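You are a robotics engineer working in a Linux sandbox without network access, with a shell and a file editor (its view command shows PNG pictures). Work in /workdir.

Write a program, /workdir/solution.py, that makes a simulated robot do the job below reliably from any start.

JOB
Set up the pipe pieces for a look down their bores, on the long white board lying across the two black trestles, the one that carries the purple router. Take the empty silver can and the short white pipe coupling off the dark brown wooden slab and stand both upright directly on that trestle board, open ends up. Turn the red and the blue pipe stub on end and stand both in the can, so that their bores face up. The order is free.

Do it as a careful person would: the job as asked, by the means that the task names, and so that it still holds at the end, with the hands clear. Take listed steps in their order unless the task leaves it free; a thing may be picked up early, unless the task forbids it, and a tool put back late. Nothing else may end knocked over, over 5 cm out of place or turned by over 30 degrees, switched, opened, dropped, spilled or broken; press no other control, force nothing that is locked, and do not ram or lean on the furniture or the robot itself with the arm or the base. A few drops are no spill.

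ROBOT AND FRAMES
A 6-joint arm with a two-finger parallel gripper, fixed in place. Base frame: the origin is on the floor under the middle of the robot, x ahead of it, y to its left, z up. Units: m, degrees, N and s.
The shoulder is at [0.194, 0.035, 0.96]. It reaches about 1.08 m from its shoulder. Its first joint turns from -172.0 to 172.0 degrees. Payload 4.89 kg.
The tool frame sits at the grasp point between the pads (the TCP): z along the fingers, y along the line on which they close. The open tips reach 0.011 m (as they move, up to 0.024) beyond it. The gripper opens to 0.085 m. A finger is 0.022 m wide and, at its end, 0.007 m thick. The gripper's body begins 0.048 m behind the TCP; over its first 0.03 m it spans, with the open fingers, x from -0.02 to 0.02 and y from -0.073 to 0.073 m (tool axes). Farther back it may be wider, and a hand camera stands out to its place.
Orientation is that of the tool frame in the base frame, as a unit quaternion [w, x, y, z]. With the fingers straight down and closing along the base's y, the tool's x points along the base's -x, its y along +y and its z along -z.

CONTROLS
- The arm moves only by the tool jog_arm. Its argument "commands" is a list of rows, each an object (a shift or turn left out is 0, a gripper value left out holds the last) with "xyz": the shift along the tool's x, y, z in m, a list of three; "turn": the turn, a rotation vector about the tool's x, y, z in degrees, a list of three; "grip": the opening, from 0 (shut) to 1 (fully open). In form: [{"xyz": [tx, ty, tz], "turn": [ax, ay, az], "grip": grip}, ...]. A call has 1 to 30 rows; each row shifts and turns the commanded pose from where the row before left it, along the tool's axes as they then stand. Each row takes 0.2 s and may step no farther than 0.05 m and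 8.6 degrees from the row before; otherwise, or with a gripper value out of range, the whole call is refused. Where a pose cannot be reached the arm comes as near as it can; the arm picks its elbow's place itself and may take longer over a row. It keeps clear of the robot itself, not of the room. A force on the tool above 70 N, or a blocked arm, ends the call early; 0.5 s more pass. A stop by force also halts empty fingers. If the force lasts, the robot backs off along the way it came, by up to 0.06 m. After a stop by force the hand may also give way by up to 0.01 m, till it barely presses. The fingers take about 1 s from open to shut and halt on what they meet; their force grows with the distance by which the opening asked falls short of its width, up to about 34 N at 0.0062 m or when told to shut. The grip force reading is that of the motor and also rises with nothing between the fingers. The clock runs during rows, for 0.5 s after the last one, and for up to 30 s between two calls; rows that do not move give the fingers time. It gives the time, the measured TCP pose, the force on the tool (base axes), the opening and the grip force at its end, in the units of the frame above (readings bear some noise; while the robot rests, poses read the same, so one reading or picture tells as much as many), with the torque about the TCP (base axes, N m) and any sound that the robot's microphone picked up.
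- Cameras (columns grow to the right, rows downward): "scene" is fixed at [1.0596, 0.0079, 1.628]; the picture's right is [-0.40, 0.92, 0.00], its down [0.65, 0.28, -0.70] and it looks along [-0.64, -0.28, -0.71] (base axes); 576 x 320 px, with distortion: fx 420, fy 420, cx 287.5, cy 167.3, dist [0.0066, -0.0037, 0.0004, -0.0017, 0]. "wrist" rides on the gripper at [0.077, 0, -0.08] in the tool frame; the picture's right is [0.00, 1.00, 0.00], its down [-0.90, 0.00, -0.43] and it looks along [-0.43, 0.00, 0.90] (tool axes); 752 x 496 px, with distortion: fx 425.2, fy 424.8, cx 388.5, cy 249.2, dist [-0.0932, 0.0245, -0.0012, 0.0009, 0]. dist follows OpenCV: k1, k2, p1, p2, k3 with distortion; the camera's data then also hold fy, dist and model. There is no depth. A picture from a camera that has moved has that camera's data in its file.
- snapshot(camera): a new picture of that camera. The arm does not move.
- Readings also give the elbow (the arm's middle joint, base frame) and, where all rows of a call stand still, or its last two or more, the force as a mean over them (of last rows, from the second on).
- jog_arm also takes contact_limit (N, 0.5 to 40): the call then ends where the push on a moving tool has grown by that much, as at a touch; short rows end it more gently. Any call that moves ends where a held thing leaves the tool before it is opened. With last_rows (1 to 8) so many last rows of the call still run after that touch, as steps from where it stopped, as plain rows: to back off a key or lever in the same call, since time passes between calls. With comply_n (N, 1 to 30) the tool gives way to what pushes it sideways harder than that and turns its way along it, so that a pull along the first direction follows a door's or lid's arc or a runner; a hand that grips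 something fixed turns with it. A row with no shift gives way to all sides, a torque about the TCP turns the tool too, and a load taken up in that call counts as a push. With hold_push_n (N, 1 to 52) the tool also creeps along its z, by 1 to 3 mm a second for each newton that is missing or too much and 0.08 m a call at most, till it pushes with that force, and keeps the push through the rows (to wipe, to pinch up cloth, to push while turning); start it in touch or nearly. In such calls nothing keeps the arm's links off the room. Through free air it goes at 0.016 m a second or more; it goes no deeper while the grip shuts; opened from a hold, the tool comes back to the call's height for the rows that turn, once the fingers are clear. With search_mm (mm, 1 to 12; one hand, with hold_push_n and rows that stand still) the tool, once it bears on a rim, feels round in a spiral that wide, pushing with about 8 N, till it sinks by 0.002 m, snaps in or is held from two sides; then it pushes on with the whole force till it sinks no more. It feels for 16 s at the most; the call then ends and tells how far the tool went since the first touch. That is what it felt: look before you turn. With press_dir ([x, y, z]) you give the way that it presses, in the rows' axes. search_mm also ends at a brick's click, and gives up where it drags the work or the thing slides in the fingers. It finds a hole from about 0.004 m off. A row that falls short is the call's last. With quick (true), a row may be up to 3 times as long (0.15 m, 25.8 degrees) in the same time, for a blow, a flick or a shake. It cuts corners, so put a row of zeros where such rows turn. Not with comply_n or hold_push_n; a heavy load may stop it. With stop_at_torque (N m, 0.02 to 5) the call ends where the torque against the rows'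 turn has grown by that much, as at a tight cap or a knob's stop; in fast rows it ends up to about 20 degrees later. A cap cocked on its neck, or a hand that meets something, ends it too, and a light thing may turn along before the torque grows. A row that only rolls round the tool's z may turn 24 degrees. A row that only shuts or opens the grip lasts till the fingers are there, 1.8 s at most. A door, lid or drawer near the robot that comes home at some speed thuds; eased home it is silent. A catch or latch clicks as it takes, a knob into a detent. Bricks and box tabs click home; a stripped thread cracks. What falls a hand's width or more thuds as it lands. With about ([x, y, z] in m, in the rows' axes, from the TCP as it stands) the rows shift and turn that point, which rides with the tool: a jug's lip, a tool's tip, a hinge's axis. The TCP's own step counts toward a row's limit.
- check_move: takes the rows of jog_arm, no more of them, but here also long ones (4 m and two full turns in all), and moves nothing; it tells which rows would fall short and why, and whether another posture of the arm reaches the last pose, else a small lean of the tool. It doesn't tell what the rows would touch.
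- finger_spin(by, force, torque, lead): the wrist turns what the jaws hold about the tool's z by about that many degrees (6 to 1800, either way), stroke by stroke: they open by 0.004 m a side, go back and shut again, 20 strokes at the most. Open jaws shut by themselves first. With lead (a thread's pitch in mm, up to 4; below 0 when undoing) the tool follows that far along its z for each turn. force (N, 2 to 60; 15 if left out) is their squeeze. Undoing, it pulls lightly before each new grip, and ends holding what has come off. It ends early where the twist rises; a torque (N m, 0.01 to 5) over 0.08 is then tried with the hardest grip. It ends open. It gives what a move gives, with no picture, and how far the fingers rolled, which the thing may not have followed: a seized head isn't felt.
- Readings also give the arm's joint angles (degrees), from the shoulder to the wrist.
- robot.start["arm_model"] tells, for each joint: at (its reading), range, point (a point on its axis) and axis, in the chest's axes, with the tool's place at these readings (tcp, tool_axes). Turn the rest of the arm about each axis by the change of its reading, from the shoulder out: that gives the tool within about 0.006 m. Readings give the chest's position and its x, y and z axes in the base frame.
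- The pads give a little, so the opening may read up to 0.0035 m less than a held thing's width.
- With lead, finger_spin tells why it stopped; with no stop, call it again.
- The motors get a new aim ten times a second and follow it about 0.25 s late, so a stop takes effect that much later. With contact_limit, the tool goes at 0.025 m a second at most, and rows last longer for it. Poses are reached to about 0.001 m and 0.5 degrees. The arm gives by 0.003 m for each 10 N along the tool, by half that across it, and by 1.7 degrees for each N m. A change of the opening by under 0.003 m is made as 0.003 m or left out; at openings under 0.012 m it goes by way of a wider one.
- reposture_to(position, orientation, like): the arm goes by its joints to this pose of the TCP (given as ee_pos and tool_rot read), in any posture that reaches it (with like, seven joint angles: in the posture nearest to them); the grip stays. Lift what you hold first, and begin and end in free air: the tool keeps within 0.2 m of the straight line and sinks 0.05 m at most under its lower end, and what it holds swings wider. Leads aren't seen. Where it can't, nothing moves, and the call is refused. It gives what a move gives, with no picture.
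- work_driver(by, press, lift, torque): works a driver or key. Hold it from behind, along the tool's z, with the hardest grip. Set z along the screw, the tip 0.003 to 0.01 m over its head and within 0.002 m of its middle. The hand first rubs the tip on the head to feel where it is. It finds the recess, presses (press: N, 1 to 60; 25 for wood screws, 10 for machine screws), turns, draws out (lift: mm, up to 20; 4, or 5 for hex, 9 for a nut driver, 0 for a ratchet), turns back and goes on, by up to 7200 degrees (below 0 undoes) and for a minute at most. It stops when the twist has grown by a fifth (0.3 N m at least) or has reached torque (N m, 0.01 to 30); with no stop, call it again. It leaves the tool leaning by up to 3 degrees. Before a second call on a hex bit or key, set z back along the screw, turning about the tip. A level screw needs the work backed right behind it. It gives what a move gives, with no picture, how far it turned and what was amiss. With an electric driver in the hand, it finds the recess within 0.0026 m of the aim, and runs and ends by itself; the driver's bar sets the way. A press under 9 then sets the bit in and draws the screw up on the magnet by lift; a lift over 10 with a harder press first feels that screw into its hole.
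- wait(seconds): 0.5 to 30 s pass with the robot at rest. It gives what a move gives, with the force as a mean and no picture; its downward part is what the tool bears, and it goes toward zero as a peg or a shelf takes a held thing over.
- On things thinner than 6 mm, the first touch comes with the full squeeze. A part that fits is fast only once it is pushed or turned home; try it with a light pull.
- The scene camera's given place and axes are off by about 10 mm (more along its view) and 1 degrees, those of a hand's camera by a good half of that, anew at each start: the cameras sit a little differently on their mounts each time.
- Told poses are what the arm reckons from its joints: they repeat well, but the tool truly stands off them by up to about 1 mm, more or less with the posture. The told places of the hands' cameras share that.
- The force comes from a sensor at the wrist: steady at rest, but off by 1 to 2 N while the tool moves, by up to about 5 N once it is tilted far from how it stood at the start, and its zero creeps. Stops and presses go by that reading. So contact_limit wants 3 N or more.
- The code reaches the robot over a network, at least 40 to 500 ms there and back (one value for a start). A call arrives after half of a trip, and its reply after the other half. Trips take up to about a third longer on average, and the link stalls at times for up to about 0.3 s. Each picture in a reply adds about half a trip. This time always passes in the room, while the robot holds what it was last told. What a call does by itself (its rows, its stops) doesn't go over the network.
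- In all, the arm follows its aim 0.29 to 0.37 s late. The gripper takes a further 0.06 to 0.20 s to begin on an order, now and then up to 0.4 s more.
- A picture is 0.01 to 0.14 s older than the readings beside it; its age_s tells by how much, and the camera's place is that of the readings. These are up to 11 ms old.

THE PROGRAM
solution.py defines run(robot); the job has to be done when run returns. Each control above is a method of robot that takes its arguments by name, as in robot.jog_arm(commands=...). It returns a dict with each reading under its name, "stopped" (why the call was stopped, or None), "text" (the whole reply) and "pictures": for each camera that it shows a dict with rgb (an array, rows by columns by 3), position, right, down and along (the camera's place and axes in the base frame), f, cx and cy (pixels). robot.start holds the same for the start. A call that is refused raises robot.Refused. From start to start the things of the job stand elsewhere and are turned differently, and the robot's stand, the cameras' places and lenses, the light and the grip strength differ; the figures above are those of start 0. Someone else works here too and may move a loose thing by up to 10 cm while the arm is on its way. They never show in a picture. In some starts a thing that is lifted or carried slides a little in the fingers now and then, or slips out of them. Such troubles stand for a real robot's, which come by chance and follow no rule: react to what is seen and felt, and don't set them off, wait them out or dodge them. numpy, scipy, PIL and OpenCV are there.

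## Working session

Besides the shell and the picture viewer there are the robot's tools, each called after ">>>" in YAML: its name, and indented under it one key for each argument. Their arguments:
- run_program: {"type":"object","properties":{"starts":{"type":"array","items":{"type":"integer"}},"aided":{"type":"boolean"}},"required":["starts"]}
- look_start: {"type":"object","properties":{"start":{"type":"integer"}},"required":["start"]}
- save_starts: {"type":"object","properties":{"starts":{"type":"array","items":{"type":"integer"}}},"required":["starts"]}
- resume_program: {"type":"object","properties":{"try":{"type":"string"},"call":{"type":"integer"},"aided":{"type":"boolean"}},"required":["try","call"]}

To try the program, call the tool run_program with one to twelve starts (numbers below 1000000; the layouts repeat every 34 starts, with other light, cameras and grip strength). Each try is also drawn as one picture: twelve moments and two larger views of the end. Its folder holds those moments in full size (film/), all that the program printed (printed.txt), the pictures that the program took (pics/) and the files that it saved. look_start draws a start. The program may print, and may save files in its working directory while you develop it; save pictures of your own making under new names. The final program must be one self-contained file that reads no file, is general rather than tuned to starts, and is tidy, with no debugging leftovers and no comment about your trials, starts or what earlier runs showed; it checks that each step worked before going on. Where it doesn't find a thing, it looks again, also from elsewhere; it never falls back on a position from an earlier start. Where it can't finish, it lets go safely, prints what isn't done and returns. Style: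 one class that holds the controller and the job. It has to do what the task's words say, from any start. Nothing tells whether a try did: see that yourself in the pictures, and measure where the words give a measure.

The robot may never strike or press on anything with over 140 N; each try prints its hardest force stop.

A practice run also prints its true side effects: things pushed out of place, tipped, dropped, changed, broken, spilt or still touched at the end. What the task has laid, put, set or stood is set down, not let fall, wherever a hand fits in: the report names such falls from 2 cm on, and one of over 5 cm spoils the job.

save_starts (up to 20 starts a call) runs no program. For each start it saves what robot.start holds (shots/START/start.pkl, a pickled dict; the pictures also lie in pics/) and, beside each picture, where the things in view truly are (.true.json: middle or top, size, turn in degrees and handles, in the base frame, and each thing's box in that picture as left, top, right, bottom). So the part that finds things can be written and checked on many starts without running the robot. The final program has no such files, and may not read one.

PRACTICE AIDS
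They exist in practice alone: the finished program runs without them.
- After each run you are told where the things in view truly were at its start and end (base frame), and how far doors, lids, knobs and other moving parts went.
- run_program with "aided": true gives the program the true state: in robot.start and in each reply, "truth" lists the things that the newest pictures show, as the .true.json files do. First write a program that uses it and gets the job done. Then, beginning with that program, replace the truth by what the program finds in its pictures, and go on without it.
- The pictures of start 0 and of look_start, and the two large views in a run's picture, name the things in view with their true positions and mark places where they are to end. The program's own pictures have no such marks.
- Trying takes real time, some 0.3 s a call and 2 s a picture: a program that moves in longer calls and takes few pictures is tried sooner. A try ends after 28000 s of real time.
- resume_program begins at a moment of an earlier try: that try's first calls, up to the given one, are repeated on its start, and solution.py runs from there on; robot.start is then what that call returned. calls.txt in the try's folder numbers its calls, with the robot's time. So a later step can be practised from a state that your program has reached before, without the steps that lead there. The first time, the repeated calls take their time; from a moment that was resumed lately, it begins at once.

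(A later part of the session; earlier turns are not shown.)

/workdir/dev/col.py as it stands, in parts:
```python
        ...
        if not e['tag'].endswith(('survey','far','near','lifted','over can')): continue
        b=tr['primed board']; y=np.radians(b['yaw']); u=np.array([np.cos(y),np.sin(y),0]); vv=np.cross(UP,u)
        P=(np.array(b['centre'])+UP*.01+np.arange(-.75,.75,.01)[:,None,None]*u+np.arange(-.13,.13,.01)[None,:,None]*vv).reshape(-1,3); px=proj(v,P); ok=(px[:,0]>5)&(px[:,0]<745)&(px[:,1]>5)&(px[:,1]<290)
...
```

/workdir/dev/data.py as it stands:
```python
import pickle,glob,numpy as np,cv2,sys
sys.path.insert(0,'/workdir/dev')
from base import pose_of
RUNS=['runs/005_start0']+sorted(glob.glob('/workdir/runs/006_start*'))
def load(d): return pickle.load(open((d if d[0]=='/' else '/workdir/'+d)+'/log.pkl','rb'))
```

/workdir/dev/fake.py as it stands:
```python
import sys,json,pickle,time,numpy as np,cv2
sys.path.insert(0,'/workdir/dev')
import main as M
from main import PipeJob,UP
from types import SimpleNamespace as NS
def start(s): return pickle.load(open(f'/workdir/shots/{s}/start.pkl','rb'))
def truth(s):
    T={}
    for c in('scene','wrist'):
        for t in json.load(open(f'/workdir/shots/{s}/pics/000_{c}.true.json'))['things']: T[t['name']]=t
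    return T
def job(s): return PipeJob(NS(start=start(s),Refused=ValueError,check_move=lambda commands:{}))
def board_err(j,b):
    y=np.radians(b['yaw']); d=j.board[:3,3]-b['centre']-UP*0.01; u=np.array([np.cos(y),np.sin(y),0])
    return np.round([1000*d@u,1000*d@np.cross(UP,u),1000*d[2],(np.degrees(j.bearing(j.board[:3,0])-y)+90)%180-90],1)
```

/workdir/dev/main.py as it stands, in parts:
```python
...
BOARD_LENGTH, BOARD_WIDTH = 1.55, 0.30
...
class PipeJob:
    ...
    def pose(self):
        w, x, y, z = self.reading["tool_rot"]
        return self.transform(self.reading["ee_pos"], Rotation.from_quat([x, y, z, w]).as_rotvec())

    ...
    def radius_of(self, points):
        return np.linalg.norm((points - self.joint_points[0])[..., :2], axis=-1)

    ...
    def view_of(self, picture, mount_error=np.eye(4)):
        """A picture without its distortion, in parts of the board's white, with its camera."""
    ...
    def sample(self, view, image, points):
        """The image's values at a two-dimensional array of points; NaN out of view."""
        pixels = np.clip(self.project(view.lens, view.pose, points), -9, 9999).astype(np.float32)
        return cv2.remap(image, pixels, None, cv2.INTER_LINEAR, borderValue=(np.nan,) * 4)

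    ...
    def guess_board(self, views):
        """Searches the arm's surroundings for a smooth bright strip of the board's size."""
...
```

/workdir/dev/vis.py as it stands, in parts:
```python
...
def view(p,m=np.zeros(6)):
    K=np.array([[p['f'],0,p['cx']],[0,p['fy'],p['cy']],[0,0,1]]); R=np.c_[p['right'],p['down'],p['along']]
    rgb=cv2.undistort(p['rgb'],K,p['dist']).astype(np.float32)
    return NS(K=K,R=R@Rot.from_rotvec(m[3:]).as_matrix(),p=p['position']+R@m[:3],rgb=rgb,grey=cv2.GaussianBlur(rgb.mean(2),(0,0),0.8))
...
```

```bash
cd /workdir/dev; sed -n 268,525p main.py
```

```text
        """Goes through the poses. Tells whether a touch of that many N ended the move."""
        limit = {"contact_limit": touch} if touch else {}
        for first in range(0, len(poses), 30):
            part = poses[first:first + 30]
            self.reading = self.robot.jog_arm(commands=self.rows_through(part), **limit)
            stopped = self.reading["stopped"]
            if stopped and touch and "as much as was asked" in stopped:
                return True
            if stopped:
                raise RuntimeError(stopped)
            if np.linalg.norm(self.pose[:3, 3] - part[-1][:3, 3]) > 0.008:
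                raise RuntimeError("the arm fell short of its aim")
        return False

    def glide(self, goal, step=0.02, touch=None):
        """Goes straight to a near pose, in rows of that length."""
        start = self.pose
        way = goal[:3, 3] - start[:3, 3]
        turn = Rotation.from_matrix(goal[:3, :3] @ start[:3, :3].T).as_rotvec()
        count = int(max(np.linalg.norm(way) / step, np.linalg.norm(turn) / 0.06)) + 1
        poses = []
        for share in np.arange(1, count + 1) / count:
            pose = self.shifted(start, share * way)
            pose[:3, :3] = Rotation.from_rotvec(share * turn).as_matrix() @ start[:3, :3]
            poses.append(pose)
        return self.follow(poses, touch)

    def rise(self, height, step=0.02):
        """Goes up by that height, or by as much of it as is in reach."""
        for share in (1.0, 0.7, 0.4):
            goal = self.shifted(self.pose, share * height * UP)
            if self.inverse(goal) is not None:
                break
        self.glide(goal, step)

    def feel_down(self, goal, beyond=0.008):
        """Goes down till the tool touches, slowly near the goal. Gives its height over the goal."""
        touched = False
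        if self.pose[2, 3] - goal[2, 3] > 0.007:
            touched = self.glide(self.shifted(goal, 0.005 * UP), 0.005, touch=4)
        if not touched:
            self.glide(self.shifted(goal, -beyond * UP), 0.001, touch=3)
        return self.pose[2, 3] - goal[2, 3]

    def set_opening(self, opening):
        self.reading = self.robot.jog_arm(commands=[{"grip": opening / FULL_OPENING}])

    def leg(self, start, end, step):
        """Poses and joint angles between two such pairs: on a line if in reach, else by joints."""
        way, change = end[0][:3, 3] - start[0][:3, 3], end[1] - start[1]
        wrist_turn = np.abs(change[[0, 4, 5]]).sum() + abs(change[1] + change[2] - change[3])
        count = int(max(np.linalg.norm(way) / step, wrist_turn / 0.125,
                        np.abs(change).max() / 0.1)) + 1
        line, arc = [], []
        for share in np.arange(1, count + 1) / count:
            joints = start[1] + share * change
            pose = self.forward(joints)[0]
            arc.append((pose, joints))
            pose = self.shifted(pose, start[0][:3, 3] + share * way - pose[:3, 3])
            line.append((pose, self.inverse(pose, joints)))
        if all(joints is not None for _, joints in line):
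            return line
        corners = np.array([start[0][:3, 3]] + [pose[:3, 3] for pose, _ in arc])
        longest = np.linalg.norm(np.diff(corners, axis=0), axis=1).max()
        shares = np.linspace(0, 1, int(count * max(1.0, longest / step)) + 2)[1:]
        return [(self.forward(start[1] + s * change)[0], start[1] + s * change) for s in shares]

    def route(self, goal, descent):
        """A way to the goal that keeps clear of the things and ends with that descent, or None."""
        def free(pose, joints):
            points, radii = self.body_balls(pose, joints, self.reading["width"])
            return (np.minimum(self.room(points), points[:, 2] - self.level) - radii).min()

        def raised(pair, height):
            pose = self.shifted(pair[0], height * UP)
            return pose, self.inverse(pose) if height else pair[1]

        start = (self.pose, self.inverse(self.pose, strict=False))
        end = (goal, self.inverse(goal))
        if start[1] is None or end[1] is None:
            return None
        margin = min(0.03, free(*start) - 0.002, free(*end) - 0.002)
        step = 0.04 if self.held is None else 0.025
        heights = (0, 0.03, 0.06, 0.1, 0.16, 0.24)
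        for first, last in sorted(product(heights, heights), key=lambda h: (h[1] < descent, sum(h))):
            stops = [start] + [raised(start, first)] * (first > 0)
            stops += [raised(end, last)] * (last > 0) + [end]
            if any(joints is None for _, joints in stops):
                continue
            way = [pair for a, b in zip(stops, stops[1:]) for pair in self.leg(a, b, step)]
            if all(free(*pair) >= margin for pair in way):
                poses = [pose for pose, _ in way]
                coarse = poses[::-(len(poses) // 30 + 1)][::-1]
                if "would fall short" not in self.robot.check_move(commands=self.rows_through(coarse)):
                    return poses
        return None

    def travel(self, goal, descent=0.0):
        way = self.route(goal, descent)
        if way is None:
            raise RuntimeError("there is no clear way for the arm")
        self.follow(way)

    # ---------------------------------------------------------------- pictures

    def camera_pose(self, picture):
        return self.frame(picture["position"], np.array(picture["right"]), np.array(picture["along"]))

    def view_of(self, picture, mount_error=np.eye(4)):
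        """A picture without its distortion, in parts of the board's white, with its camera."""
        lens = np.array([[picture["f"], 0, picture["cx"]],
                         [0, picture.get("fy", picture["f"]), picture["cy"]], [0, 0, 1]])
        rgb = cv2.undistort(picture["rgb"], lens, np.array(picture.get("dist", np.zeros(5))))
        rgb = cv2.GaussianBlur((rgb / self.white).astype(np.float32), (0, 0), 0.8)
        view = SimpleNamespace(lens=lens, pose=self.camera_pose(picture) @ mount_error, rgb=rgb,
                               grey=rgb.mean(axis=2))
        view.hue, view.saturation, view.value = cv2.split(cv2.cvtColor(rgb, cv2.COLOR_RGB2HSV))
        return view

    def snapshot(self):
        return self.robot.snapshot(camera="wrist")["pictures"]["wrist"]

    def see(self):
        return self.view_of(self.snapshot(), self.mount_error)

    @staticmethod
    def project(lens, camera, points):
        seen = (points - camera[:3, 3]) @ (camera[:3, :3] @ lens.T)
        return seen[..., :2] / np.maximum(seen[..., 2:], 1e-3)

    def sample(self, view, image, points):
        """The image's values at a two-dimensional array of points; NaN out of view."""
        pixels = np.clip(self.project(view.lens, view.pose, points), -9, 9999).astype(np.float32)
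        return cv2.remap(image, pixels, None, cv2.INTER_LINEAR, borderValue=(np.nan,) * 4)

    @staticmethod
    def cast(view, pixel, height):
        """The point at that height which a pixel shows."""
        ray = view.pose[:3, :3] @ np.linalg.solve(view.lens, np.r_[pixel, 1.0])
        return view.pose[:3, 3] + ray * (height - view.pose[2, 3]) / min(ray[2], -1e-3)

    @staticmethod
    def coloured(view, colour):
        hue, spread, saturation = COLOURS[colour]
        near = np.abs((view.hue - hue + 180) % 360 - 180) < spread
        return (near & (view.saturation > saturation) & (view.value > 0.1)).astype(np.float32)

    @staticmethod
    def fit_edges(images, layers, outline, guess, reaches, stiffness, weakest=0.012):
        """Fits an outline to the images' edges; gives its parameters and which points hit one.

        outline(parameters) gives pixels on it, and pixels a little farther along it, such that
        the brighter side is on the right. layers tells the image of each point. stiffness holds
        each parameter to the guess. A point that is out of view counts as NaN.
        """
        images, fitted = np.array(images), np.array(guess, float)
        for reach in reaches:
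            pixels, ahead = outline(fitted)
            along = ahead - pixels
            normal = along[:, ::-1] * [-1, 1] / (np.linalg.norm(along, axis=1)[:, None] + 1e-12)
            steps = np.arange(-reach - 1, reach + 1.1, 0.5)
            across = pixels[:, None] + normal[:, None] * steps[:, None]
            layer = np.broadcast_to(np.reshape(layers, (-1, 1)), across.shape[:2])
            profile = map_coordinates(images, [layer, across[..., 1], across[..., 0]],
                                      order=1, cval=np.nan)
            visible = np.isfinite(profile).all(axis=1)
            rise = gaussian_filter1d(np.gradient(np.nan_to_num(profile), 0.5, axis=1), 1, axis=1)
            peak, index = rise[:, 2:-2].argmax(axis=1) + 2, np.arange(len(rise))
            before, top, after = (rise[index, peak + i] for i in (-1, 0, 1))
            fine = np.clip((before - after) / np.minimum(before - 2 * top + after, -1e-9), -1, 1)
            found = pixels + normal * (steps[peak] + 0.25 * fine)[:, None]
            used = visible & (top > weakest)

            def misses(parameters):
                return ((outline(parameters)[0] - found) * normal).sum(axis=1)

            fitted = least_squares(lambda p: np.r_[misses(p)[used], stiffness * (p - guess)], fitted,
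                                   loss="cauchy", f_scale=reach / 5, x_scale=0.01, max_nfev=25).x
        return fitted, np.where(visible, used & (np.abs(misses(fitted)) < 0.9), np.nan)

    def calibrate(self, pictures):
        """Finds how the hand camera truly sits, from where the open pads stand in its pictures."""
        points, ahead = [], []
        for (start, end, count), side in product(PAD_EDGES, (1, -1)):
            edge = np.linspace(start, end, count) * [1, side, 1]
            points.append(edge)
            ahead.append(edge + side * 0.01 * (edge[-1] - edge[0]))
        points, ahead = np.vstack(points), np.vstack(ahead)
        views = [self.view_of(picture) for picture in pictures]

        def outline(error):
            camera = self.told_mount @ self.transform(error[:3], error[3:])
            return [np.tile(self.project(views[0].lens, camera, p), (len(views), 1))
                    for p in (points, ahead)]

        pixels, farther = (p[:len(points)] for p in outline(np.zeros(6)))
        normal = self.unit(farther - pixels)[:, ::-1] * [-1, 1]
        shifts = np.array(list(product(np.arange(-0.02, 0.0201, 0.00125), repeat=3)))
        moved = self.project(views[0].lens, self.told_mount,
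                             points - (shifts @ self.told_mount[:3, :3].T)[:, None])
        score = 0
        for view in views:
            shade = np.log(cv2.GaussianBlur(view.grey, (0, 0), 1.5) + 0.07)
            outside, inside = (cv2.remap(shade, np.float32(part), None, cv2.INTER_LINEAR)
                               for part in (np.swapaxes(moved + 3 * normal, 0, 1)[..., ::2, :],
                                            np.swapaxes(moved - 3 * normal, 0, 1)[..., ::2, :]))
            score = score + np.clip(outside - inside, -0.3, 0.3).mean(axis=0)
        guess = np.r_[shifts[::2][score.argmax()], 0, 0, 0]
        error, hits = self.fit_edges([view.grey for view in views],
                                     np.repeat(np.arange(len(views)), len(points)), outline, guess,
                                     (7, 4, 2, 2), np.array([0, 0, 0, 40, 40, 40]), weakest=0.03)
        if np.nan_to_num(hits).reshape(len(views), -1).max(axis=0).mean() < 0.7:
            return False
        self.mount_error = self.transform(error[:3], error[3:])
        return True

    # ---------------------------------------------------------------- finding the board

    def guess_board(self, views):
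        """Searches the arm's surroundings for a smooth bright strip of the board's size."""
        pitch, half = 0.01, 140
        length, width = round(BOARD_LENGTH / 2 / pitch), round(BOARD_WIDTH / 2 / pitch)
        ticks = np.arange(-half, half + 1) * pitch
        plane = np.stack(np.meshgrid(ticks, ticks) + (np.zeros((len(ticks),) * 2),), -1)
        shades = [np.log(cv2.GaussianBlur(view.rgb[..., 2], (0, 0), 1.5) + 0.07) for view in views]

        def best_at(height, angle):
            pose = self.transform(height * UP, angle * UP)
            points, score = self.placed(pose, plane), 0
            for view, shade in zip(views, shades):
                top = self.sample(view, shade, points)
                across, along = (np.roll(top, -2, axis) - np.roll(top, 2, axis) for axis in (0, 1))
                rough = np.nan_to_num(np.minimum(np.hypot(across, along), 0.15) - 0.05)
                score = score - 1.5 / width * cv2.boxFilter(
                    rough, -1, (2 * length - 5, 2 * width - 5), normalize=False)
                for rise, axis, offset, size in ((across, 0, width, (2 * length + 1, 1)),
                                                 (along, 1, length, (1, 2 * width + 1))):
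                    rise = np.nan_to_num(rise)
                    for side in (1, -1):
                        edge = cv2.boxFilter(np.clip(side * rise, -0.1, 0.3) - 0.08 * (rise != 0),
                                             -1, size, normalize=False)
                        score = score + np.roll(edge, side * offset, axis)
            best = np.unravel_index(score.argmax(), score.shape)
            return score[best], height, angle, points[best]

        shoulder = self.joint_points[1, 2]
        tries = [best_at(height, angle) for height, angle in
                 product(shoulder - np.arange(0.05, 0.31, 0.05), np.radians(np.arange(0, 180, 3)))]
        _, height, angle, _ = max(tries, key=lambda t: t[0])
        tries = [best_at(height + rise, angle + turn) for rise, turn in
                 product(np.arange(-0.06, 0.061, 0.015), np.radians(np.arange(-3, 3.1, 1)))]
        _, _, angle, centre = max(tries, key=lambda t: t[0])
        self.board = self.transform(centre, angle * UP)

    def fit_board(self, views):
        """Fits the board's outline in hand pictures. Tells whether enough of it was seen."""
        corners = np.array([[1, 1, 0], [1, -1, 0], [-1, -1, 0], [-1, 1, 0], [1, 1, 0]])
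        corners = corners * [BOARD_LENGTH / 2, BOARD_WIDTH / 2, 0]
```

View /workdir/start0/pics/000_scene.png

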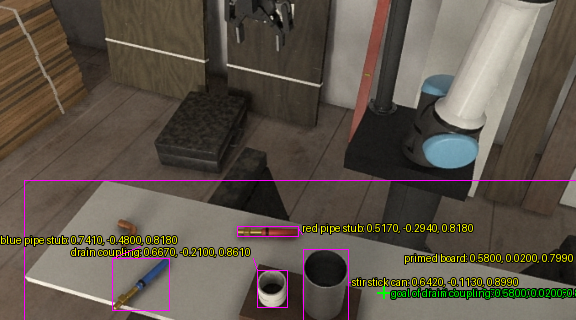

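```bash
cd /workdir/dev; sed -n 520,575p main.py; cat b0.txt b1.txt | sort -n | awk '{print}' | head -80
```

```text
        self.board = self.transform(centre, angle * UP)

    def fit_board(self, views):
        """Fits the board's outline in hand pictures. Tells whether enough of it was seen."""
        corners = np.array([[1, 1, 0], [1, -1, 0], [-1, -1, 0], [-1, 1, 0], [1, 1, 0]])
        corners = corners * [BOARD_LENGTH / 2, BOARD_WIDTH / 2, 0]
        sides = [np.linspace(a, b, round(np.linalg.norm(b - a) / 0.015))[1:-1]
                 for a, b in zip(corners, corners[1:])]
        points = np.vstack(sides)
        ahead = np.vstack([side + 0.01 * (side[1] - side[0]) for side in sides])

        def outline(place):
            board = self.transform(place[:3], place[3] * UP)
            return [np.vstack([self.project(v.lens, v.pose, self.placed(board, p)) for v in views])
                    for p in (points, ahead)]

        images = [np.where(self.past_hand(view), view.rgb[..., 2], np.nan) for view in views]
        place, hits = self.fit_edges(images, np.repeat(np.arange(len(views)), len(points)), outline,
                                     np.r_[self.board[:3, 3], self.bearing(self.board[:3, 0])],
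                                     (30, 15, 6, 3), np.full(4, 20))
        self.board = self.transform(place[:3], place[3] * UP)
        return np.nansum(hits) > max(60, 0.35 * np.isfinite(hits).sum())

    def past_hand(self, view):
        """Mask of the picture's rows that the fingers never reach."""
        tip = np.array([0.011, 0, self.tip_reach(0) + 0.002])
        row = self.project(view.lens, self.told_mount @ self.mount_error, tip)[1]
        return np.broadcast_to(np.arange(len(view.grey))[:, None] < row, view.grey.shape)

    def board_grid(self, pitch, height, border=0.0):
        along = np.arange(-BOARD_LENGTH / 2 - border, BOARD_LENGTH / 2 + border + 1e-6, pitch)
        across = np.arange(-BOARD_WIDTH / 2 - border, BOARD_WIDTH / 2 + border + 1e-6, pitch)
        along, across = np.meshgrid(along, across)
        return self.placed(self.board, np.stack([along, across, np.full_like(along, height)], -1))

    def balance_white(self, views):
        points = self.board_grid(0.01, 0, border=-0.02)
        colours = np.vstack([self.sample(view, view.rgb, points).reshape(-1, 3) for view in views])
        self.white = self.white * np.nanmedian(colours, axis=0)

    def clear_map(self):
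        self.cells = self.board_grid(CELL, 0.012)
        self.bare = np.zeros(self.cells.shape[:2], bool)
        self.gap = np.zeros(self.bare.shape, np.float32)
        self.slope = np.full(self.bare.shape, np.inf)

    def hidden_by(self, view, centre, radius, top):
        """Mask of the pixels that an upright cylinder covers."""
        ring = centre * [1, 1, 0] + radius * self.heading(np.linspace(0, 2 * np.pi, 24))
        hull = self.project(view.lens, view.pose, np.vstack([ring + self.level * UP, ring + top * UP]))
        mask = np.zeros(view.grey.shape, np.uint8)
        if np.abs(hull).max() < 1e4:
            cv2.fillConvexPoly(mask, cv2.convexHull(hull.astype(np.int32)), 1)
        return mask > 0

    def update_map(self, view):
0 [-11.    2.7 -19.    1. ] 4.5
1 [28.7 -8.9  1.1 -1. ] 4.4
2 [-16.6   8.4   0.9   0. ] 4.2
3 [ -5.4  16.7 -14.1  -1. ] 4.2
4 [-26.6 -11.6  16.    0. ] 4.3
5 [  9.2   1.9 -14.    0. ] 4.2
6 [-100.4   13.8  -14.1   -1. ] 4.3
7 [-11.   -2.9   1.3  -1. ] 4.2
8 [-46.9  22.3 -29.1   0. ] 4.4
9 [-50.7   2.   16.   -1. ] 4.4
10 [-37.4  -0.3   5.9   1. ] 4.4
11 [-27.8  -7.1   1.    1. ] 4.5
12 [-10.2  12.4   0.9   0. ] 4.3
13 [ 19.7 -12.6 -14.2   0. ] 4.3
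14 [-6.2  4.4  1.   0. ] 4.2
15 [-70.8  -8.1 -14.    0. ] 4.3
16 [43.1 -2.   1.   1. ] 4.2
17 [ 17.    2.6 -14.1   0. ] 4.2
18 [-21.   12.  -14.1  -1. ] 4.2
19 [-7.2 -9.8  1.   1. ] 4.2
20 [ 43.1 -17.7  15.9   0. ] 4.1
21 [33.1  2.3  0.9  0. ] 4.0
22 [  7.    2.6 -14.    0. ] 4.1
23 [ 19.2   1.9 -34.1   0. ] 4.1
24 [29.2 -6.6 16.1  1. ] 3.9
25 [5.6 0.9 0.9 1. ] 3.9
26 [ 4.3 -3.5  1.  -1. ] 3.9
27 [  3.1  -7.7 -13.9   0. ] 4.0
28 [-162.6   18.7  -44.     0. ] 3.9
29 [-15.6  -7.9   1.   -1. ] 3.9
30 [ 13.8   4.4 -14.1   0. ] 4.0
31 [-150.9    0.2  -29.1    1. ] 3.9
32 [13.1 -7.7 16.   0. ] 4.0
33 [ 27.4 -11.3   1.    0. ] 4.0
34 [ -0.6 -17.2   1.    1. ] 4.1
35 [ -0.8  21.7 -13.9  -1. ] 4.4
36 [-66.6  18.4 -43.9   0. ] 4.1
37 [ 64.2  -4.5 -14.   -1. ] 4.2
38 [-26.6  -1.6  16.    0. ] 4.1
39 [ 19.5  10.7 -14.   -1. ] 4.3
40 [ 47.7  -5.2 -14.1   0. ] 4.1
41 [ 7.4 -1.3  1.   0. ] 4.0
42 [62.2 -5.6 16.   1. ] 4.0
43 [-1322.8 -1387.   -128.9    58. ] 4.0
44 [  2.6   0.4 -13.8   1. ] 3.9
45 [-6.1 -8.5  0.9 -1. ] 3.9
46 [-21.   18.8  16.   -1. ] 3.8
47 [119.7 -32.6  21.1   0. ] 4.0
48 [ -471.8 -1908.2  -113.9    78. ] 3.9
49 [ 19.2  -8.1 -14.1   0. ] 3.9
50 [63.8 -5.6 20.9  0. ] 4.0
51 [-11.3  -8.2 -13.9  -1. ] 3.9
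52 [-41.3  -7.6  15.9  -1. ] 4.2
53 [-67.7  19.1 -28.8   1. ] 4.3
54 [-27.8  -7.1 -13.8   1. ] 4.1
55 [-5.   0.8  1.1 -2. ] 4.2
56 [-63.   -7.4   1.    0. ] 4.2
57 [-40.8  21.9 -18.9   0. ] 4.3
58 [-50.8  -8.1  16.1   0. ] 4.0
59 [7.4 8.7 1.1 0. ] 4.1
60 [-6.6 -1.6  1.1  0. ] 3.9
61 [ -7.8  -6.8 -14.    1. ] 4.3
62 [  342.  -2031.2   130.8   -84. ] 3.8
63 [  969.5 -1613.3    86.    -63. ] 4.0
64 [-35.6  -7.6  15.9  -1. ] 3.8
65 [ 29.2  11.9 -28.8   0. ] 4.1
66 [ 2.2 -6.6  0.8  1. ] 3.7
67 [-82.6  18.7 -29.1   0. ] 3.9
80 [ 28.7  -2.1 -14.   -1. ] 3.8
81 [9.7 7.4 1.2 0. ] 4.1
82 [24.4 -8.6  1.1 -1. ] 4.0
114 [-0.2 12.4 15.9  0. ] 3.9
115 [-22.3   0.3   1.    1. ] 3.9
116 [-16.2   4.4   1.    0. ] 3.8
```

```bash
cd /workdir/dev; cat > t_s.py <<'E'
from fake import *
import sys
ims=[]
for s in map(int,sys.argv[1:]):
    p=start(s)['pictures']; a=p['scene']['rgb']; b=cv2.resize(p['wrist']['rgb'],(485,320)); im=np.hstack([a,b]).copy()
    cv2.putText(im,str(s),(5,20),0,0.7,(255,255,0),2); ims.append(im)
    b=truth(s)['primed board']; print(s,b['centre'],b['yaw'],start(s)['ee_pos'],np.round(p['scene']['position'],2))
cv2.imwrite('v.png',np.vstack(ims)[...,::-1])
E
python t_s.py 43 48 62 63
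```

```text
43 [0.58, 0.02, 0.799] -83.0 [0.5045, -0.2441, 1.1712] [ 1.24 -0.26  1.48]
48 [0.63, -0.08, 0.799] -83.0 [0.269, -0.4203, 1.1969] [ 1.25 -0.17  1.48]
62 [0.68, -0.03, 0.799] -83.0 [0.3426, -0.3279, 1.2441] [1.21 0.02 1.48]
63 [0.63, -0.08, 0.799] -83.0 [0.2137, -0.4724, 1.1799] [ 1.14 -0.08  1.55]
```

View /workdir/dev/v.png

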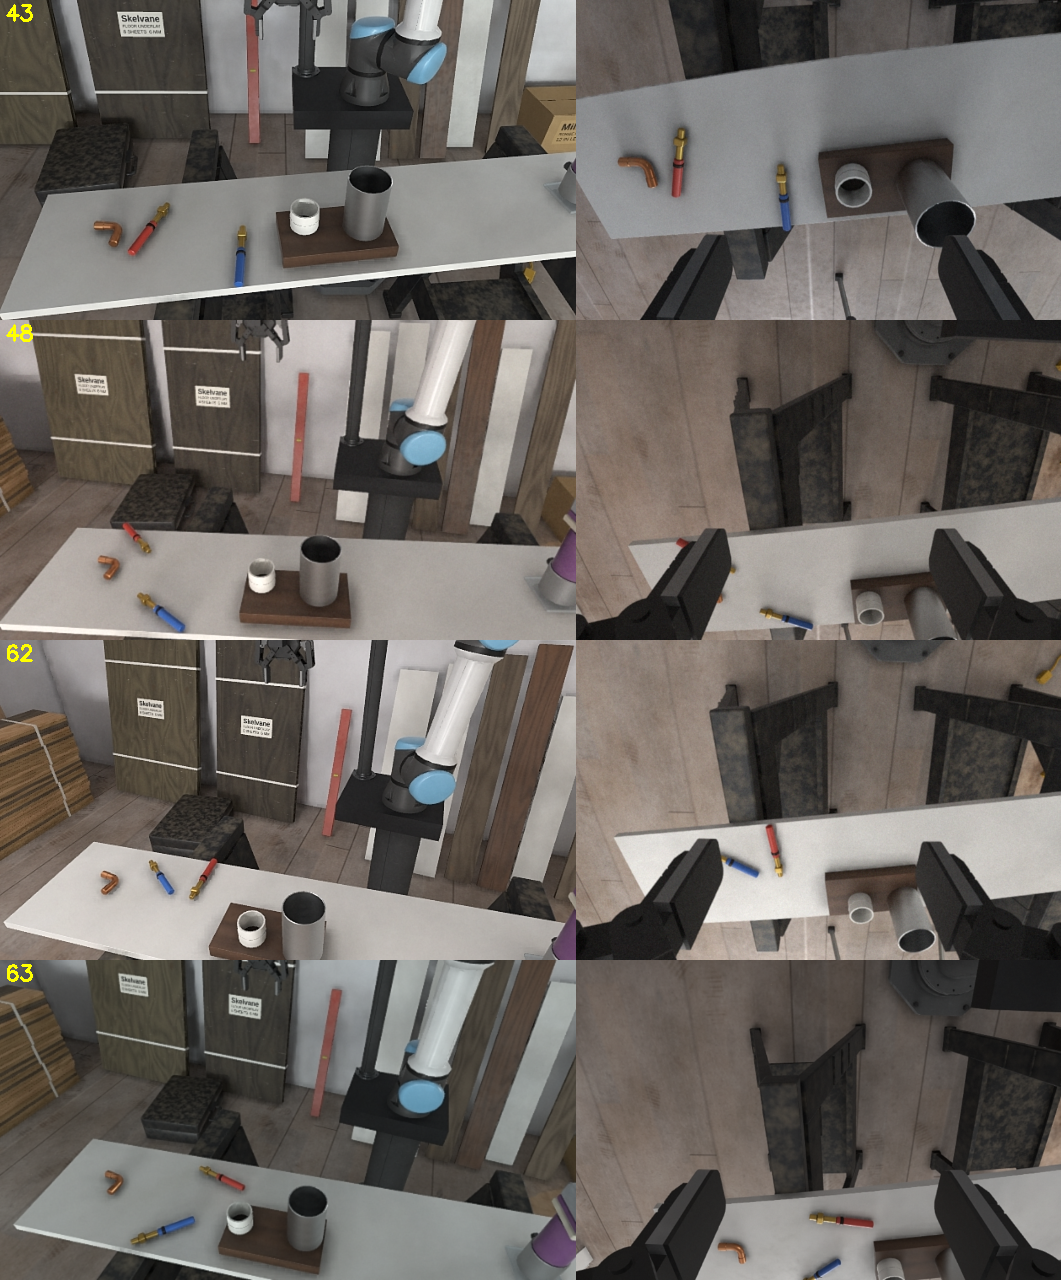

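```bash
cd /workdir/dev; python - <<'E'
s=open('main.py').read()
s=s.replace('''            best = np.unravel_index(score.argmax(), score.shape)
            return score[best], height, angle, points[best]
''','''            aside = np.abs((points - self.joint_points[0]) @ pose[:3, 1])
            score[(self.radius_of(points) > 0.95) | (aside < BOARD_WIDTH)] = -np.inf
            best = np.unravel_index(score.argmax(), score.shape)
            return score[best], height, angle, points[best]
''')
s=s.replace("pitch, half = 0.01, 140","pitch, half = 0.01, 150")
open('main.py','w').write(s)
E
cat > t_board.py <<'E'
from fake import *
import os
for s in sorted(int(x) for x in os.listdir('/workdir/shots'))[int(sys.argv[1])::2]:
    j=job(s); t=time.time(); j.guess_board([j.view_of(p) for p in j.robot.start['pictures'].values()])
    b=truth(s)['primed board']; y=np.radians(b['yaw']); d=np.array(b['centre'])-j.joint_points[0]
    print(s,board_err(j,b),round(time.time()-t,1),'r %.2f aside %.2f'%(np.hypot(*d[:2]),abs(d@[-np.sin(y),np.cos(y),0])),flush=True)
E
export OMP_NUM_THREADS=1 OPENBLAS_NUM_THREADS=1; python t_board.py 0 > b0.txt & python t_board.py 1 > b1.txt; wait; cat b0.txt b1.txt | sort -n | paste - - 
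```

```text
0 [-11.    2.7 -19.    1. ] 6.1 r 0.52 aside 0.52	1 [28.7 -8.9  1.1 -1. ] 6.1 r 0.62 aside 0.62
2 [-16.6   8.4   0.9   0. ] 6.0 r 0.57 aside 0.56	3 [ -5.4  16.7 -14.1  -1. ] 6.1 r 0.57 aside 0.56
4 [-26.6 -11.6  16.    0. ] 6.2 r 0.57 aside 0.56	5 [  9.2   1.9 -14.    0. ] 6.1 r 0.52 aside 0.52
6 [-100.4   13.8  -14.1   -1. ] 6.3 r 0.63 aside 0.61	7 [-11.   -2.9   1.3  -1. ] 6.2 r 0.62 aside 0.61
8 [-46.9  22.3 -29.1   0. ] 6.0 r 0.57 aside 0.57	9 [-50.7   2.   16.   -1. ] 5.9 r 0.52 aside 0.52
10 [-37.4  -0.3   5.9   1. ] 5.9 r 0.57 aside 0.56	11 [-27.8  -7.1   1.    1. ] 5.9 r 0.57 aside 0.57
12 [-10.2  12.4   0.9   0. ] 5.7 r 0.70 aside 0.59	13 [ 19.7 -12.6 -14.2   0. ] 5.8 r 0.74 aside 0.62
14 [-6.2  4.4  1.   0. ] 5.7 r 0.58 aside 0.56	15 [-70.8  -8.1 -14.    0. ] 5.6 r 0.52 aside 0.52
16 [43.1 -2.   1.   1. ] 5.5 r 0.58 aside 0.56	17 [ 17.    2.6 -14.1   0. ] 5.5 r 0.62 aside 0.62
18 [-21.   12.  -14.1  -1. ] 5.6 r 0.62 aside 0.62	19 [-7.2 -9.8  1.   1. ] 5.7 r 0.57 aside 0.56
20 [ 43.1 -17.7  15.9   0. ] 5.4 r 0.57 aside 0.57	21 [33.1  2.3  0.9  0. ] 5.3 r 0.57 aside 0.57
22 [  7.    2.6 -14.    0. ] 5.4 r 0.62 aside 0.62	23 [ 19.2   1.9 -34.1   0. ] 5.3 r 0.52 aside 0.52
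24 [29.2 -6.6 16.1  1. ] 5.4 r 0.52 aside 0.52	25 [5.6 0.9 0.9 1. ] 5.4 r 0.62 aside 0.61
26 [ 4.3 -3.5  1.  -1. ] 5.7 r 0.57 aside 0.56	27 [  3.1  -7.7 -13.9   0. ] 5.4 r 0.57 aside 0.57
28 [-162.6   18.7  -44.     0. ] 5.7 r 0.62 aside 0.61	29 [-15.6  -7.9   1.   -1. ] 5.7 r 0.58 aside 0.56
30 [ 13.8   4.4 -14.1   0. ] 5.9 r 0.58 aside 0.56	31 [-150.9    0.2  -29.1    1. ] 5.8 r 0.52 aside 0.52
32 [13.1 -7.7 16.   0. ] 5.8 r 0.57 aside 0.57	33 [ 27.4 -11.3   1.    0. ] 5.7 r 0.62 aside 0.61
34 [ -0.6 -17.2   1.    1. ] 5.8 r 0.52 aside 0.52	35 [ -0.8  21.7 -13.9  -1. ] 5.6 r 0.62 aside 0.62
36 [-66.6  18.4 -43.9   0. ] 5.8 r 0.57 aside 0.56	37 [ 64.2  -4.5 -14.   -1. ] 5.9 r 0.57 aside 0.56
38 [-26.6  -1.6  16.    0. ] 6.2 r 0.57 aside 0.56	39 [ 19.5  10.7 -14.   -1. ] 6.0 r 0.52 aside 0.52
40 [ 47.7  -5.2 -14.1   0. ] 5.7 r 0.63 aside 0.61	41 [ 7.4 -1.3  1.   0. ] 5.9 r 0.62 aside 0.61
42 [62.2 -5.6 16.   1. ] 5.9 r 0.57 aside 0.57	43 [-20.8   1.9  31.1   0. ] 5.8 r 0.52 aside 0.52
44 [  2.6   0.4 -13.8   1. ] 5.8 r 0.57 aside 0.56	45 [-6.1 -8.5  0.9 -1. ] 6.0 r 0.57 aside 0.57
46 [-21.   18.8  16.   -1. ] 5.9 r 0.70 aside 0.59	47 [119.7 -32.6  21.1   0. ] 6.0 r 0.74 aside 0.62
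48 [  182.6 -1361.    161.1    86. ] 5.7 r 0.58 aside 0.56	49 [ 19.2  -8.1 -14.1   0. ] 5.7 r 0.52 aside 0.52
50 [63.8 -5.6 20.9  0. ] 5.6 r 0.58 aside 0.56	51 [-11.3  -8.2 -13.9  -1. ] 5.7 r 0.62 aside 0.62
52 [-41.3  -7.6  15.9  -1. ] 5.7 r 0.62 aside 0.62	53 [-67.7  19.1 -28.8   1. ] 5.8 r 0.57 aside 0.56
54 [-27.8  -7.1 -13.8   1. ] 5.7 r 0.57 aside 0.57	55 [-5.   0.8  1.1 -2. ] 5.7 r 0.57 aside 0.57
56 [-63.   -7.4   1.    0. ] 5.9 r 0.62 aside 0.62	57 [-40.8  21.9 -18.9   0. ] 5.8 r 0.52 aside 0.52
58 [-50.8  -8.1  16.1   0. ] 5.7 r 0.52 aside 0.52	59 [7.4 8.7 1.1 0. ] 5.7 r 0.62 aside 0.61
60 [-6.6 -1.6  1.1  0. ] 5.8 r 0.57 aside 0.56	61 [ -7.8  -6.8 -14.    1. ] 5.7 r 0.57 aside 0.57
62 [  279.3 -1480.2   145.8   -85. ] 5.7 r 0.62 aside 0.61	63 [53.8 -5.6  1.   0. ] 5.7 r 0.58 aside 0.56
64 [-35.6  -7.6  15.9  -1. ] 5.9 r 0.58 aside 0.56	65 [ 29.2  11.9 -28.8   0. ] 5.8 r 0.52 aside 0.52
66 [ 2.2 -6.6  0.8  1. ] 5.9 r 0.57 aside 0.57	67 [-82.6  18.7 -29.1   0. ] 5.8 r 0.62 aside 0.61
80 [ 28.7  -2.1 -14.   -1. ] 6.0 r 0.70 aside 0.59	81 [9.7 7.4 1.2 0. ] 5.7 r 0.74 aside 0.62
82 [24.4 -8.6  1.1 -1. ] 5.9 r 0.58 aside 0.56	114 [-0.2 12.4 15.9  0. ] 6.1 r 0.70 aside 0.59
115 [-22.3   0.3   1.    1. ] 5.7 r 0.74 aside 0.62	116 [-16.2   4.4   1.    0. ] 5.8 r 0.58 aside 0.56
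```

```bash
cd /workdir/dev; python - <<'E'
s=open('main.py').read()
s=s.replace('''                top = self.sample(view, shade, points)
                across, along''','''                top = self.sample(view, shade, points)
                sight = points - view.pose[:3, 3]
                top[np.hypot(sight[..., 0], sight[..., 1]) > -2 * sight[..., 2]] = np.nan
                across, along''')
open('main.py','w').write(s)
E
export OMP_NUM_THREADS=1 OPENBLAS_NUM_THREADS=1; python t_board.py 0 > b0.txt & python t_board.py 1 > b1.txt; wait; cat b0.txt b1.txt | sort -n | cut -d']' -f1 | paste - - - -
```

```text
0 [-11.    2.7 -19.    1. 	1 [-13.   -7.4  16.1   0. 	2 [-16.6   8.4   0.9   0. 	3 [ -5.4  16.7 -14.1  -1. 
4 [-16.6   8.4 -14.    0. 	5 [  9.2   1.9 -14.    0. 	6 [-100.4   13.8  -14.1   -1. 	7 [-11.   -2.9   1.3  -1. 
8 [-46.9  22.3 -29.1   0. 	9 [-40.8  11.9   1.    0. 	10 [-37.4  -0.3   5.9   1. 	11 [-26.9 -17.7   1.    0. 
12 [-10.2  12.4   0.9   0. 	13 [ 19.7 -12.6 -14.2   0. 	14 [-6.2  4.4  1.   0. 	15 [239.2  -8.1 -14.    0. 
16 [43.1 -2.   1.   1. 	17 [ -3.   12.6 -14.1   0. 	18 [-21.   12.  -14.1  -1. 	19 [-7.2 -9.8  1.   1. 
20 [403.8 -15.7  15.9  -1. 	21 [-16.9   2.3   0.9   0. 	22 [  7.    2.6 -14.    0. 	23 [ 19.2   1.9 -34.1   0. 
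24 [29.2 -6.6 16.1  1. 	25 [5.6 0.9 0.9 1. 	26 [ 4.3 -3.5  1.  -1. 	27 [  4.1   1.3 -18.9  -1. 
28 [ 17.4  18.7 -44.    0. 	29 [-15.6  -7.9   1.   -1. 	30 [ 13.8   4.4 -14.1   0. 	31 [-160.8    1.9  -44.1    0. 
32 [13.1 -7.7 16.   0. 	33 [ 27.4 -11.3   1.    0. 	34 [ -0.6 -17.2   1.    1. 	35 [  9.4  31.5 -28.9  -1. 
36 [-36.6  18.4 -43.9   0. 	37 [ 54.2  -4.4 -14.   -1. 	38 [-26.6  -1.6  16.    0. 	39 [ 19.5  10.7 -14.   -1. 
40 [ 47.7  -5.2 -14.1   0. 	41 [ 7.4 -1.3  1.   0. 	42 [62.2 -5.6 16.   1. 	43 [-20.8   1.9  31.1   0. 
44 [  2.6   0.4 -13.8   1. 	45 [-6.1 -8.5  0.9 -1. 	46 [-21.   18.8  16.   -1. 	47 [-10.3 -22.6   6.1   0. 
48 [ 23.    7.7 -13.9   1. 	49 [ 19.2  -8.1 -14.1   0. 	50 [-16.2  -5.6  20.9   0. 	51 [-11.3  -8.2 -13.9  -1. 
52 [-41.3  -7.6  15.9  -1. 	53 [-67.7  19.1 -28.8   1. 	54 [-27.8  -7.1 -13.8   1. 	55 [-5.   0.8  1.1 -2. 
56 [137.   -7.4   1.    0. 	57 [-40.8  21.9 -18.9   0. 	58 [-50.8  -8.1  16.1   0. 	59 [7.4 8.7 1.1 0. 
60 [-6.6 -1.6  1.1  0. 	61 [ -7.8  -6.8 -14.    1. 	62 [  5.8  -9.1 -14.2   1. 	63 [53.8 -5.6  1.   0. 
64 [-35.6  -7.6  15.9  -1. 	65 [ 29.2  11.9 -28.8   0. 	66 [ 2.2 -6.6  0.8  1. 	67 [-172.6   18.7  -29.1    0. 
80 [ 28.7  -2.1 -14.   -1. 	81 [9.7 7.4 1.2 0. 	82 [24.4 -8.6  1.1 -1. 	114 [-0.2 12.4 15.9  0. 
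115 [-22.3   0.3   1.    1. 	116 [-16.2   4.4   1.    0. 		
```

```bash
cd /workdir/dev; cat base.py | head -20; cat vis.py; python - <<'E'
from data import *
for d in RUNS:
    L=load(d); print(d,len(L),[e['tag'] for e in L][:12])
print(L[0].keys(), L[0]['r'].keys(), L[0]['truth'].keys())
print(L[0]['truth'])
E
```

```text
import time, pickle
import numpy as np
from scipy.spatial.transform import Rotation as Rot

def pose_of(r):
    T=np.eye(4); w,x,y,z=r['tool_rot']; T[:3,:3]=Rot.from_quat([x,y,z,w]).as_matrix(); T[:3,3]=r['ee_pos']; return T
def mk(p,x,z):
    z=np.array(z,float); z/=np.linalg.norm(z); x=np.array(x,float); x=x-z*(x@z); x/=np.linalg.norm(x)
    T=np.eye(4); T[:3,:3]=np.c_[x,np.cross(z,x),z]; T[:3,3]=p; return T
def rows_to(A,B,grip=None,step=0.04,turn=7):
    rv=Rot.from_matrix(A[:3,:3].T@B[:3,:3]).as_rotvec(); d=B[:3,3]-A[:3,3]
    n=max(1,int(np.ceil(max(np.linalg.norm(d)/step,np.degrees(np.linalg.norm(rv))/turn))))
    rows=[]
    for i in range(n):
        R=A[:3,:3]@Rot.from_rotvec(rv*i/n).as_matrix()
        r={'xyz':(R.T@d/n).tolist(),'turn':np.degrees(rv/n).tolist()}
        if grip is not None: r['grip']=grip
        rows.append(r)
    return rows
class B:
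from data import *
from types import SimpleNamespace as NS
from scipy.spatial.transform import Rotation as Rot
from scipy.optimize import least_squares
from scipy.ndimage import map_coordinates, gaussian_filter1d
UP=np.array([0,0,1.])
def view(p,m=np.zeros(6)):
    K=np.array([[p['f'],0,p['cx']],[0,p['fy'],p['cy']],[0,0,1]]); R=np.c_[p['right'],p['down'],p['along']]
    rgb=cv2.undistort(p['rgb'],K,p['dist']).astype(np.float32)
    return NS(K=K,R=R@Rot.from_rotvec(m[3:]).as_matrix(),p=p['position']+R@m[:3],rgb=rgb,grey=cv2.GaussianBlur(rgb.mean(2),(0,0),0.8))
def proj(v,P):
    c=(P-v.p)@v.R@v.K.T; return c[...,:2]/np.maximum(c[...,2:],1e-3)
def samp(img,px,cval=np.nan): return map_coordinates(img,[px[...,1],px[...,0]],order=1,cval=cval)
def edges(img,px,nrm,reach):
    t=np.arange(-reach-1,reach+1.01,0.5); g=np.gradient(samp(img,px[:,None]+nrm[:,None]*t[:,None]),axis=1)[:,1:-1]*2; t=t[1:-1]
    g=np.nan_to_num(g); g=gaussian_filter1d(g,1,axis=1); k=g[:,1:-1].argmax(1)+1; i=np.arange(len(k)); a,b,c=g[i,k-1],g[i,k],g[i,k+1]
    return t[k]+0.25*np.clip((a-c)/np.minimum(a-2*b+c,-1e-9),-1,1),b
def finger_pts(G):
    P=[];D=[];N=[]
    z1,z2,xl,y4=G
    for s in(1,-1):
        for a,b,n,k in(((.011,.0438,z1),(.011,.0472,z1),(0,0,1),6),((.0055,.0425,z2),(-.005,.0425,z2),(0,-1,0),8),((xl,.0425,.003),(xl,.0425,-.012),(0,-1,0),12),((.011,y4,.006),(.011,y4,.0015),(0,1,0),5)):
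            m=np.array([1,s,1]); a=np.array(a)*m;b=np.array(b)*m
            P+=list(np.linspace(a,b,k)); D+=[(b-a)/np.linalg.norm(b-a)]*k; N+=[np.array(n)*m]*k
    return np.array(P),np.array(D),np.array(N)
G0=np.array([0.008,0.0113,-0.0107,0.0491])
RN=np.array([[0,1,0],[-0.9026,0,-0.4305],[-0.4305,0,0.9026]]).T; PN=np.array([0.077,0,-0.0802])
def fview(v,m): return NS(K=v.K,R=RN@Rot.from_rotvec(m[3:]).as_matrix(),p=PN+RN@m[:3])
def normals(v,P,D,N):
    px=proj(v,P); d=proj(v,P+1e-4*D)-px; n=np.c_[d[:,1],-d[:,0]]; n/=np.linalg.norm(n,axis=1)[:,None]
    return px,n*np.sign(((proj(v,P+1e-4*N)-px)*n).sum(1))[:,None]
def calib(p,G=G0,wr=1.0):
    v=view(p); P,D,N=finger_pts(G); px,n=normals(fview(v,np.zeros(6)),P,D,N)
    g=np.arange(-0.018,0.0181,0.001); S=np.stack(np.meshgrid(g,g,g),-1).reshape(-1,3); f=fview(v,np.zeros(6))
    q=proj(f,P[None]-(S@RN.T)[:,None]); L=np.log(cv2.GaussianBlur(v.grey,(0,0),1.5)+10)
    sc=np.clip(samp(L,q+3*n,0)-samp(L,q-3*n,0),-0.4,0.4).mean(1); m=np.r_[S[sc.argmax()],0,0,0]
    for reach in(6,3,2):
        px,n=normals(fview(v,m),P,D,N); t,b=edges(v.grey,px,n,reach); tg=px+n*t[:,None]
        r=least_squares(lambda m:np.r_[((proj(fview(v,m),P)-tg)*n).sum(1),wr*m[3:]/0.007*0.3],m,loss='soft_l1',f_scale=0.3,x_scale=0.01); m=r.x
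    return m,tg,n,r.fun[:-3],v,sc.max()
runs/005_start0 46 ['survey', 'survey', 'survey', 'survey', 'survey', 'fingers', 'fingers40', 'fingers0', 'stir stick can far', 'stir stick can near', 'stir stick can near', 'stir stick can gripped']
/workdir/runs/006_start1 51 ['survey', 'survey', 'survey', 'survey', 'survey', 'fingers', 'fingers40', 'fingers0', 'stir stick can far', 'stir stick can near', 'stir stick can near', 'stir stick can gripped']
/workdir/runs/006_start12 46 ['survey', 'survey', 'survey', 'survey', 'survey', 'fingers', 'fingers40', 'fingers0', 'stir stick can far', 'stir stick can near', 'stir stick can near', 'stir stick can gripped']
/workdir/runs/006_start13 46 ['survey', 'survey', 'survey', 'survey', 'survey', 'fingers', 'fingers40', 'fingers0', 'stir stick can far', 'stir stick can near', 'stir stick can near', 'stir stick can gripped']
/workdir/runs/006_start16 30 ['survey', 'survey', 'survey', 'survey', 'survey', 'fingers', 'fingers40', 'fingers0', 'stir stick can far', 'stir stick can near', 'stir stick can near', 'stir stick can gripped']
/workdir/runs/006_start17 51 ['survey', 'survey', 'survey', 'survey', 'survey', 'fingers', 'fingers40', 'fingers0', 'stir stick can far', 'stir stick can near', 'stir stick can near', 'stir stick can gripped']
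/workdir/runs/006_start20 46 ['survey', 'survey', 'survey', 'survey', 'survey', 'fingers', 'fingers40', 'fingers0', 'stir stick can far', 'stir stick can near', 'stir stick can near', 'stir stick can gripped']
/workdir/runs/006_start23 46 ['survey', 'survey', 'survey', 'survey', 'survey', 'fingers', 'fingers40', 'fingers0', 'stir stick can far', 'stir stick can near', 'stir stick can near', 'stir stick can gripped']
/workdir/runs/006_start29 51 ['survey', 'survey', 'survey', 'survey', 'survey', 'fingers', 'fingers40', 'fingers0', 'stir stick can far', 'stir stick can near', 'stir stick can near', 'stir stick can gripped']
/workdir/runs/006_start8 51 ['survey', 'survey', 'survey', 'survey', 'survey', 'fingers', 'fingers40', 'fingers0', 'stir stick can far', 'stir stick can near', 'stir stick can near', 'stir stick can gripped']
/workdir/runs/006_start9 56 ['survey', 'survey', 'survey', 'survey', 'survey', 'fingers', 'fingers40', 'fingers0', 'stir stick can far', 'stir stick can near', 'stir stick can near', 'stir stick can gripped']
dict_keys(['tag', 'pic', 'r', 'truth', 'seen']) dict_keys(['stopped', 'text', 'time', 'ee_pos', 'tool_rot', 'force', 'moment', 'width', 'gripper_force', 'joint angles', 'elbow', "joints allow a turn about the tool's z of", 'chest position', 'chest axes']) dict_keys(['stir stick can', 'primed board', 'drain coupling', 'red pipe stub', 'blue pipe stub', 'battery pack', 'trim router', 'walnut worktop sample', 'copper elbow'])
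{'stir stick can': {'name': 'stir stick can', 'centre': [0.653, -0.095, 0.899], 'size': [0.08, 0.08, 0.12], 'yaw': -180.0, 'tilt': 0, 'foot_top_z': [0.839, 0.959]}, 'primed board': {'name': 'primed board', 'centre': [0.58, 0.02, 0.799], 'size': [1.55, 0.3, 0.019], 'yaw': -83.0, 'tilt': 0, 'foot_top_z': [0.79, 0.809]}, 'drain coupling': {'name': 'drain coupling', 'centre': [0.649, -0.21, 0.861], 'size': [0.056, 0.056, 0.045], 'yaw': -72.0, 'tilt': 0, 'foot_top_z': [0.839, 0.884]}, 'red pipe stub': {'name': 'red pipe stub', 'centre': [0.634, -0.518, 0.818], 'size': [0.14, 0.018, 0.018], 'yaw': 162.0, 'tilt': 0, 'foot_top_z': [0.808, 0.827]}, 'blue pipe stub': {'name': 'blue pipe stub', 'centre': [0.705, -0.332, 0.818], 'size': [0.14, 0.018, 0.018], 'yaw': -179.0, 'tilt': 0, 'foot_top_z': [0.808, 0.827]}, 'battery pack': {'name': 'battery pack', 'centre': [0.54, 0.4, 1.021], 'size': [0.086, 0.06, 0.046], 'yaw': -170.0, 'tilt': 0, 'foot_top_z': [0.998, 1.044]}, 'trim router': {'name': 'trim router', 'centre': [0.536, 0.399, 0.903], 'size': [0.102, 0.095, 0.189], 'yaw': -170.0, 'tilt': 0, 'foot_top_z': [0.809, 0.998]}, 'walnut worktop sample': {'name': 'walnut worktop sample', 'centre': [0.66, -0.15, 0.824], 'size': [0.22, 0.12, 0.03], 'yaw': -83.0, 'tilt': 0, 'foot_top_z': [0.809, 0.839]}, 'copper elbow': {'name': 'copper elbow', 'centre': [0.649, -0.598, 0.818], 'size': [0.062, 0.063, 0.023], 'yaw': -180.0, 'tilt': 4, 'foot_top_z': [0.804, 0.833]}}
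```

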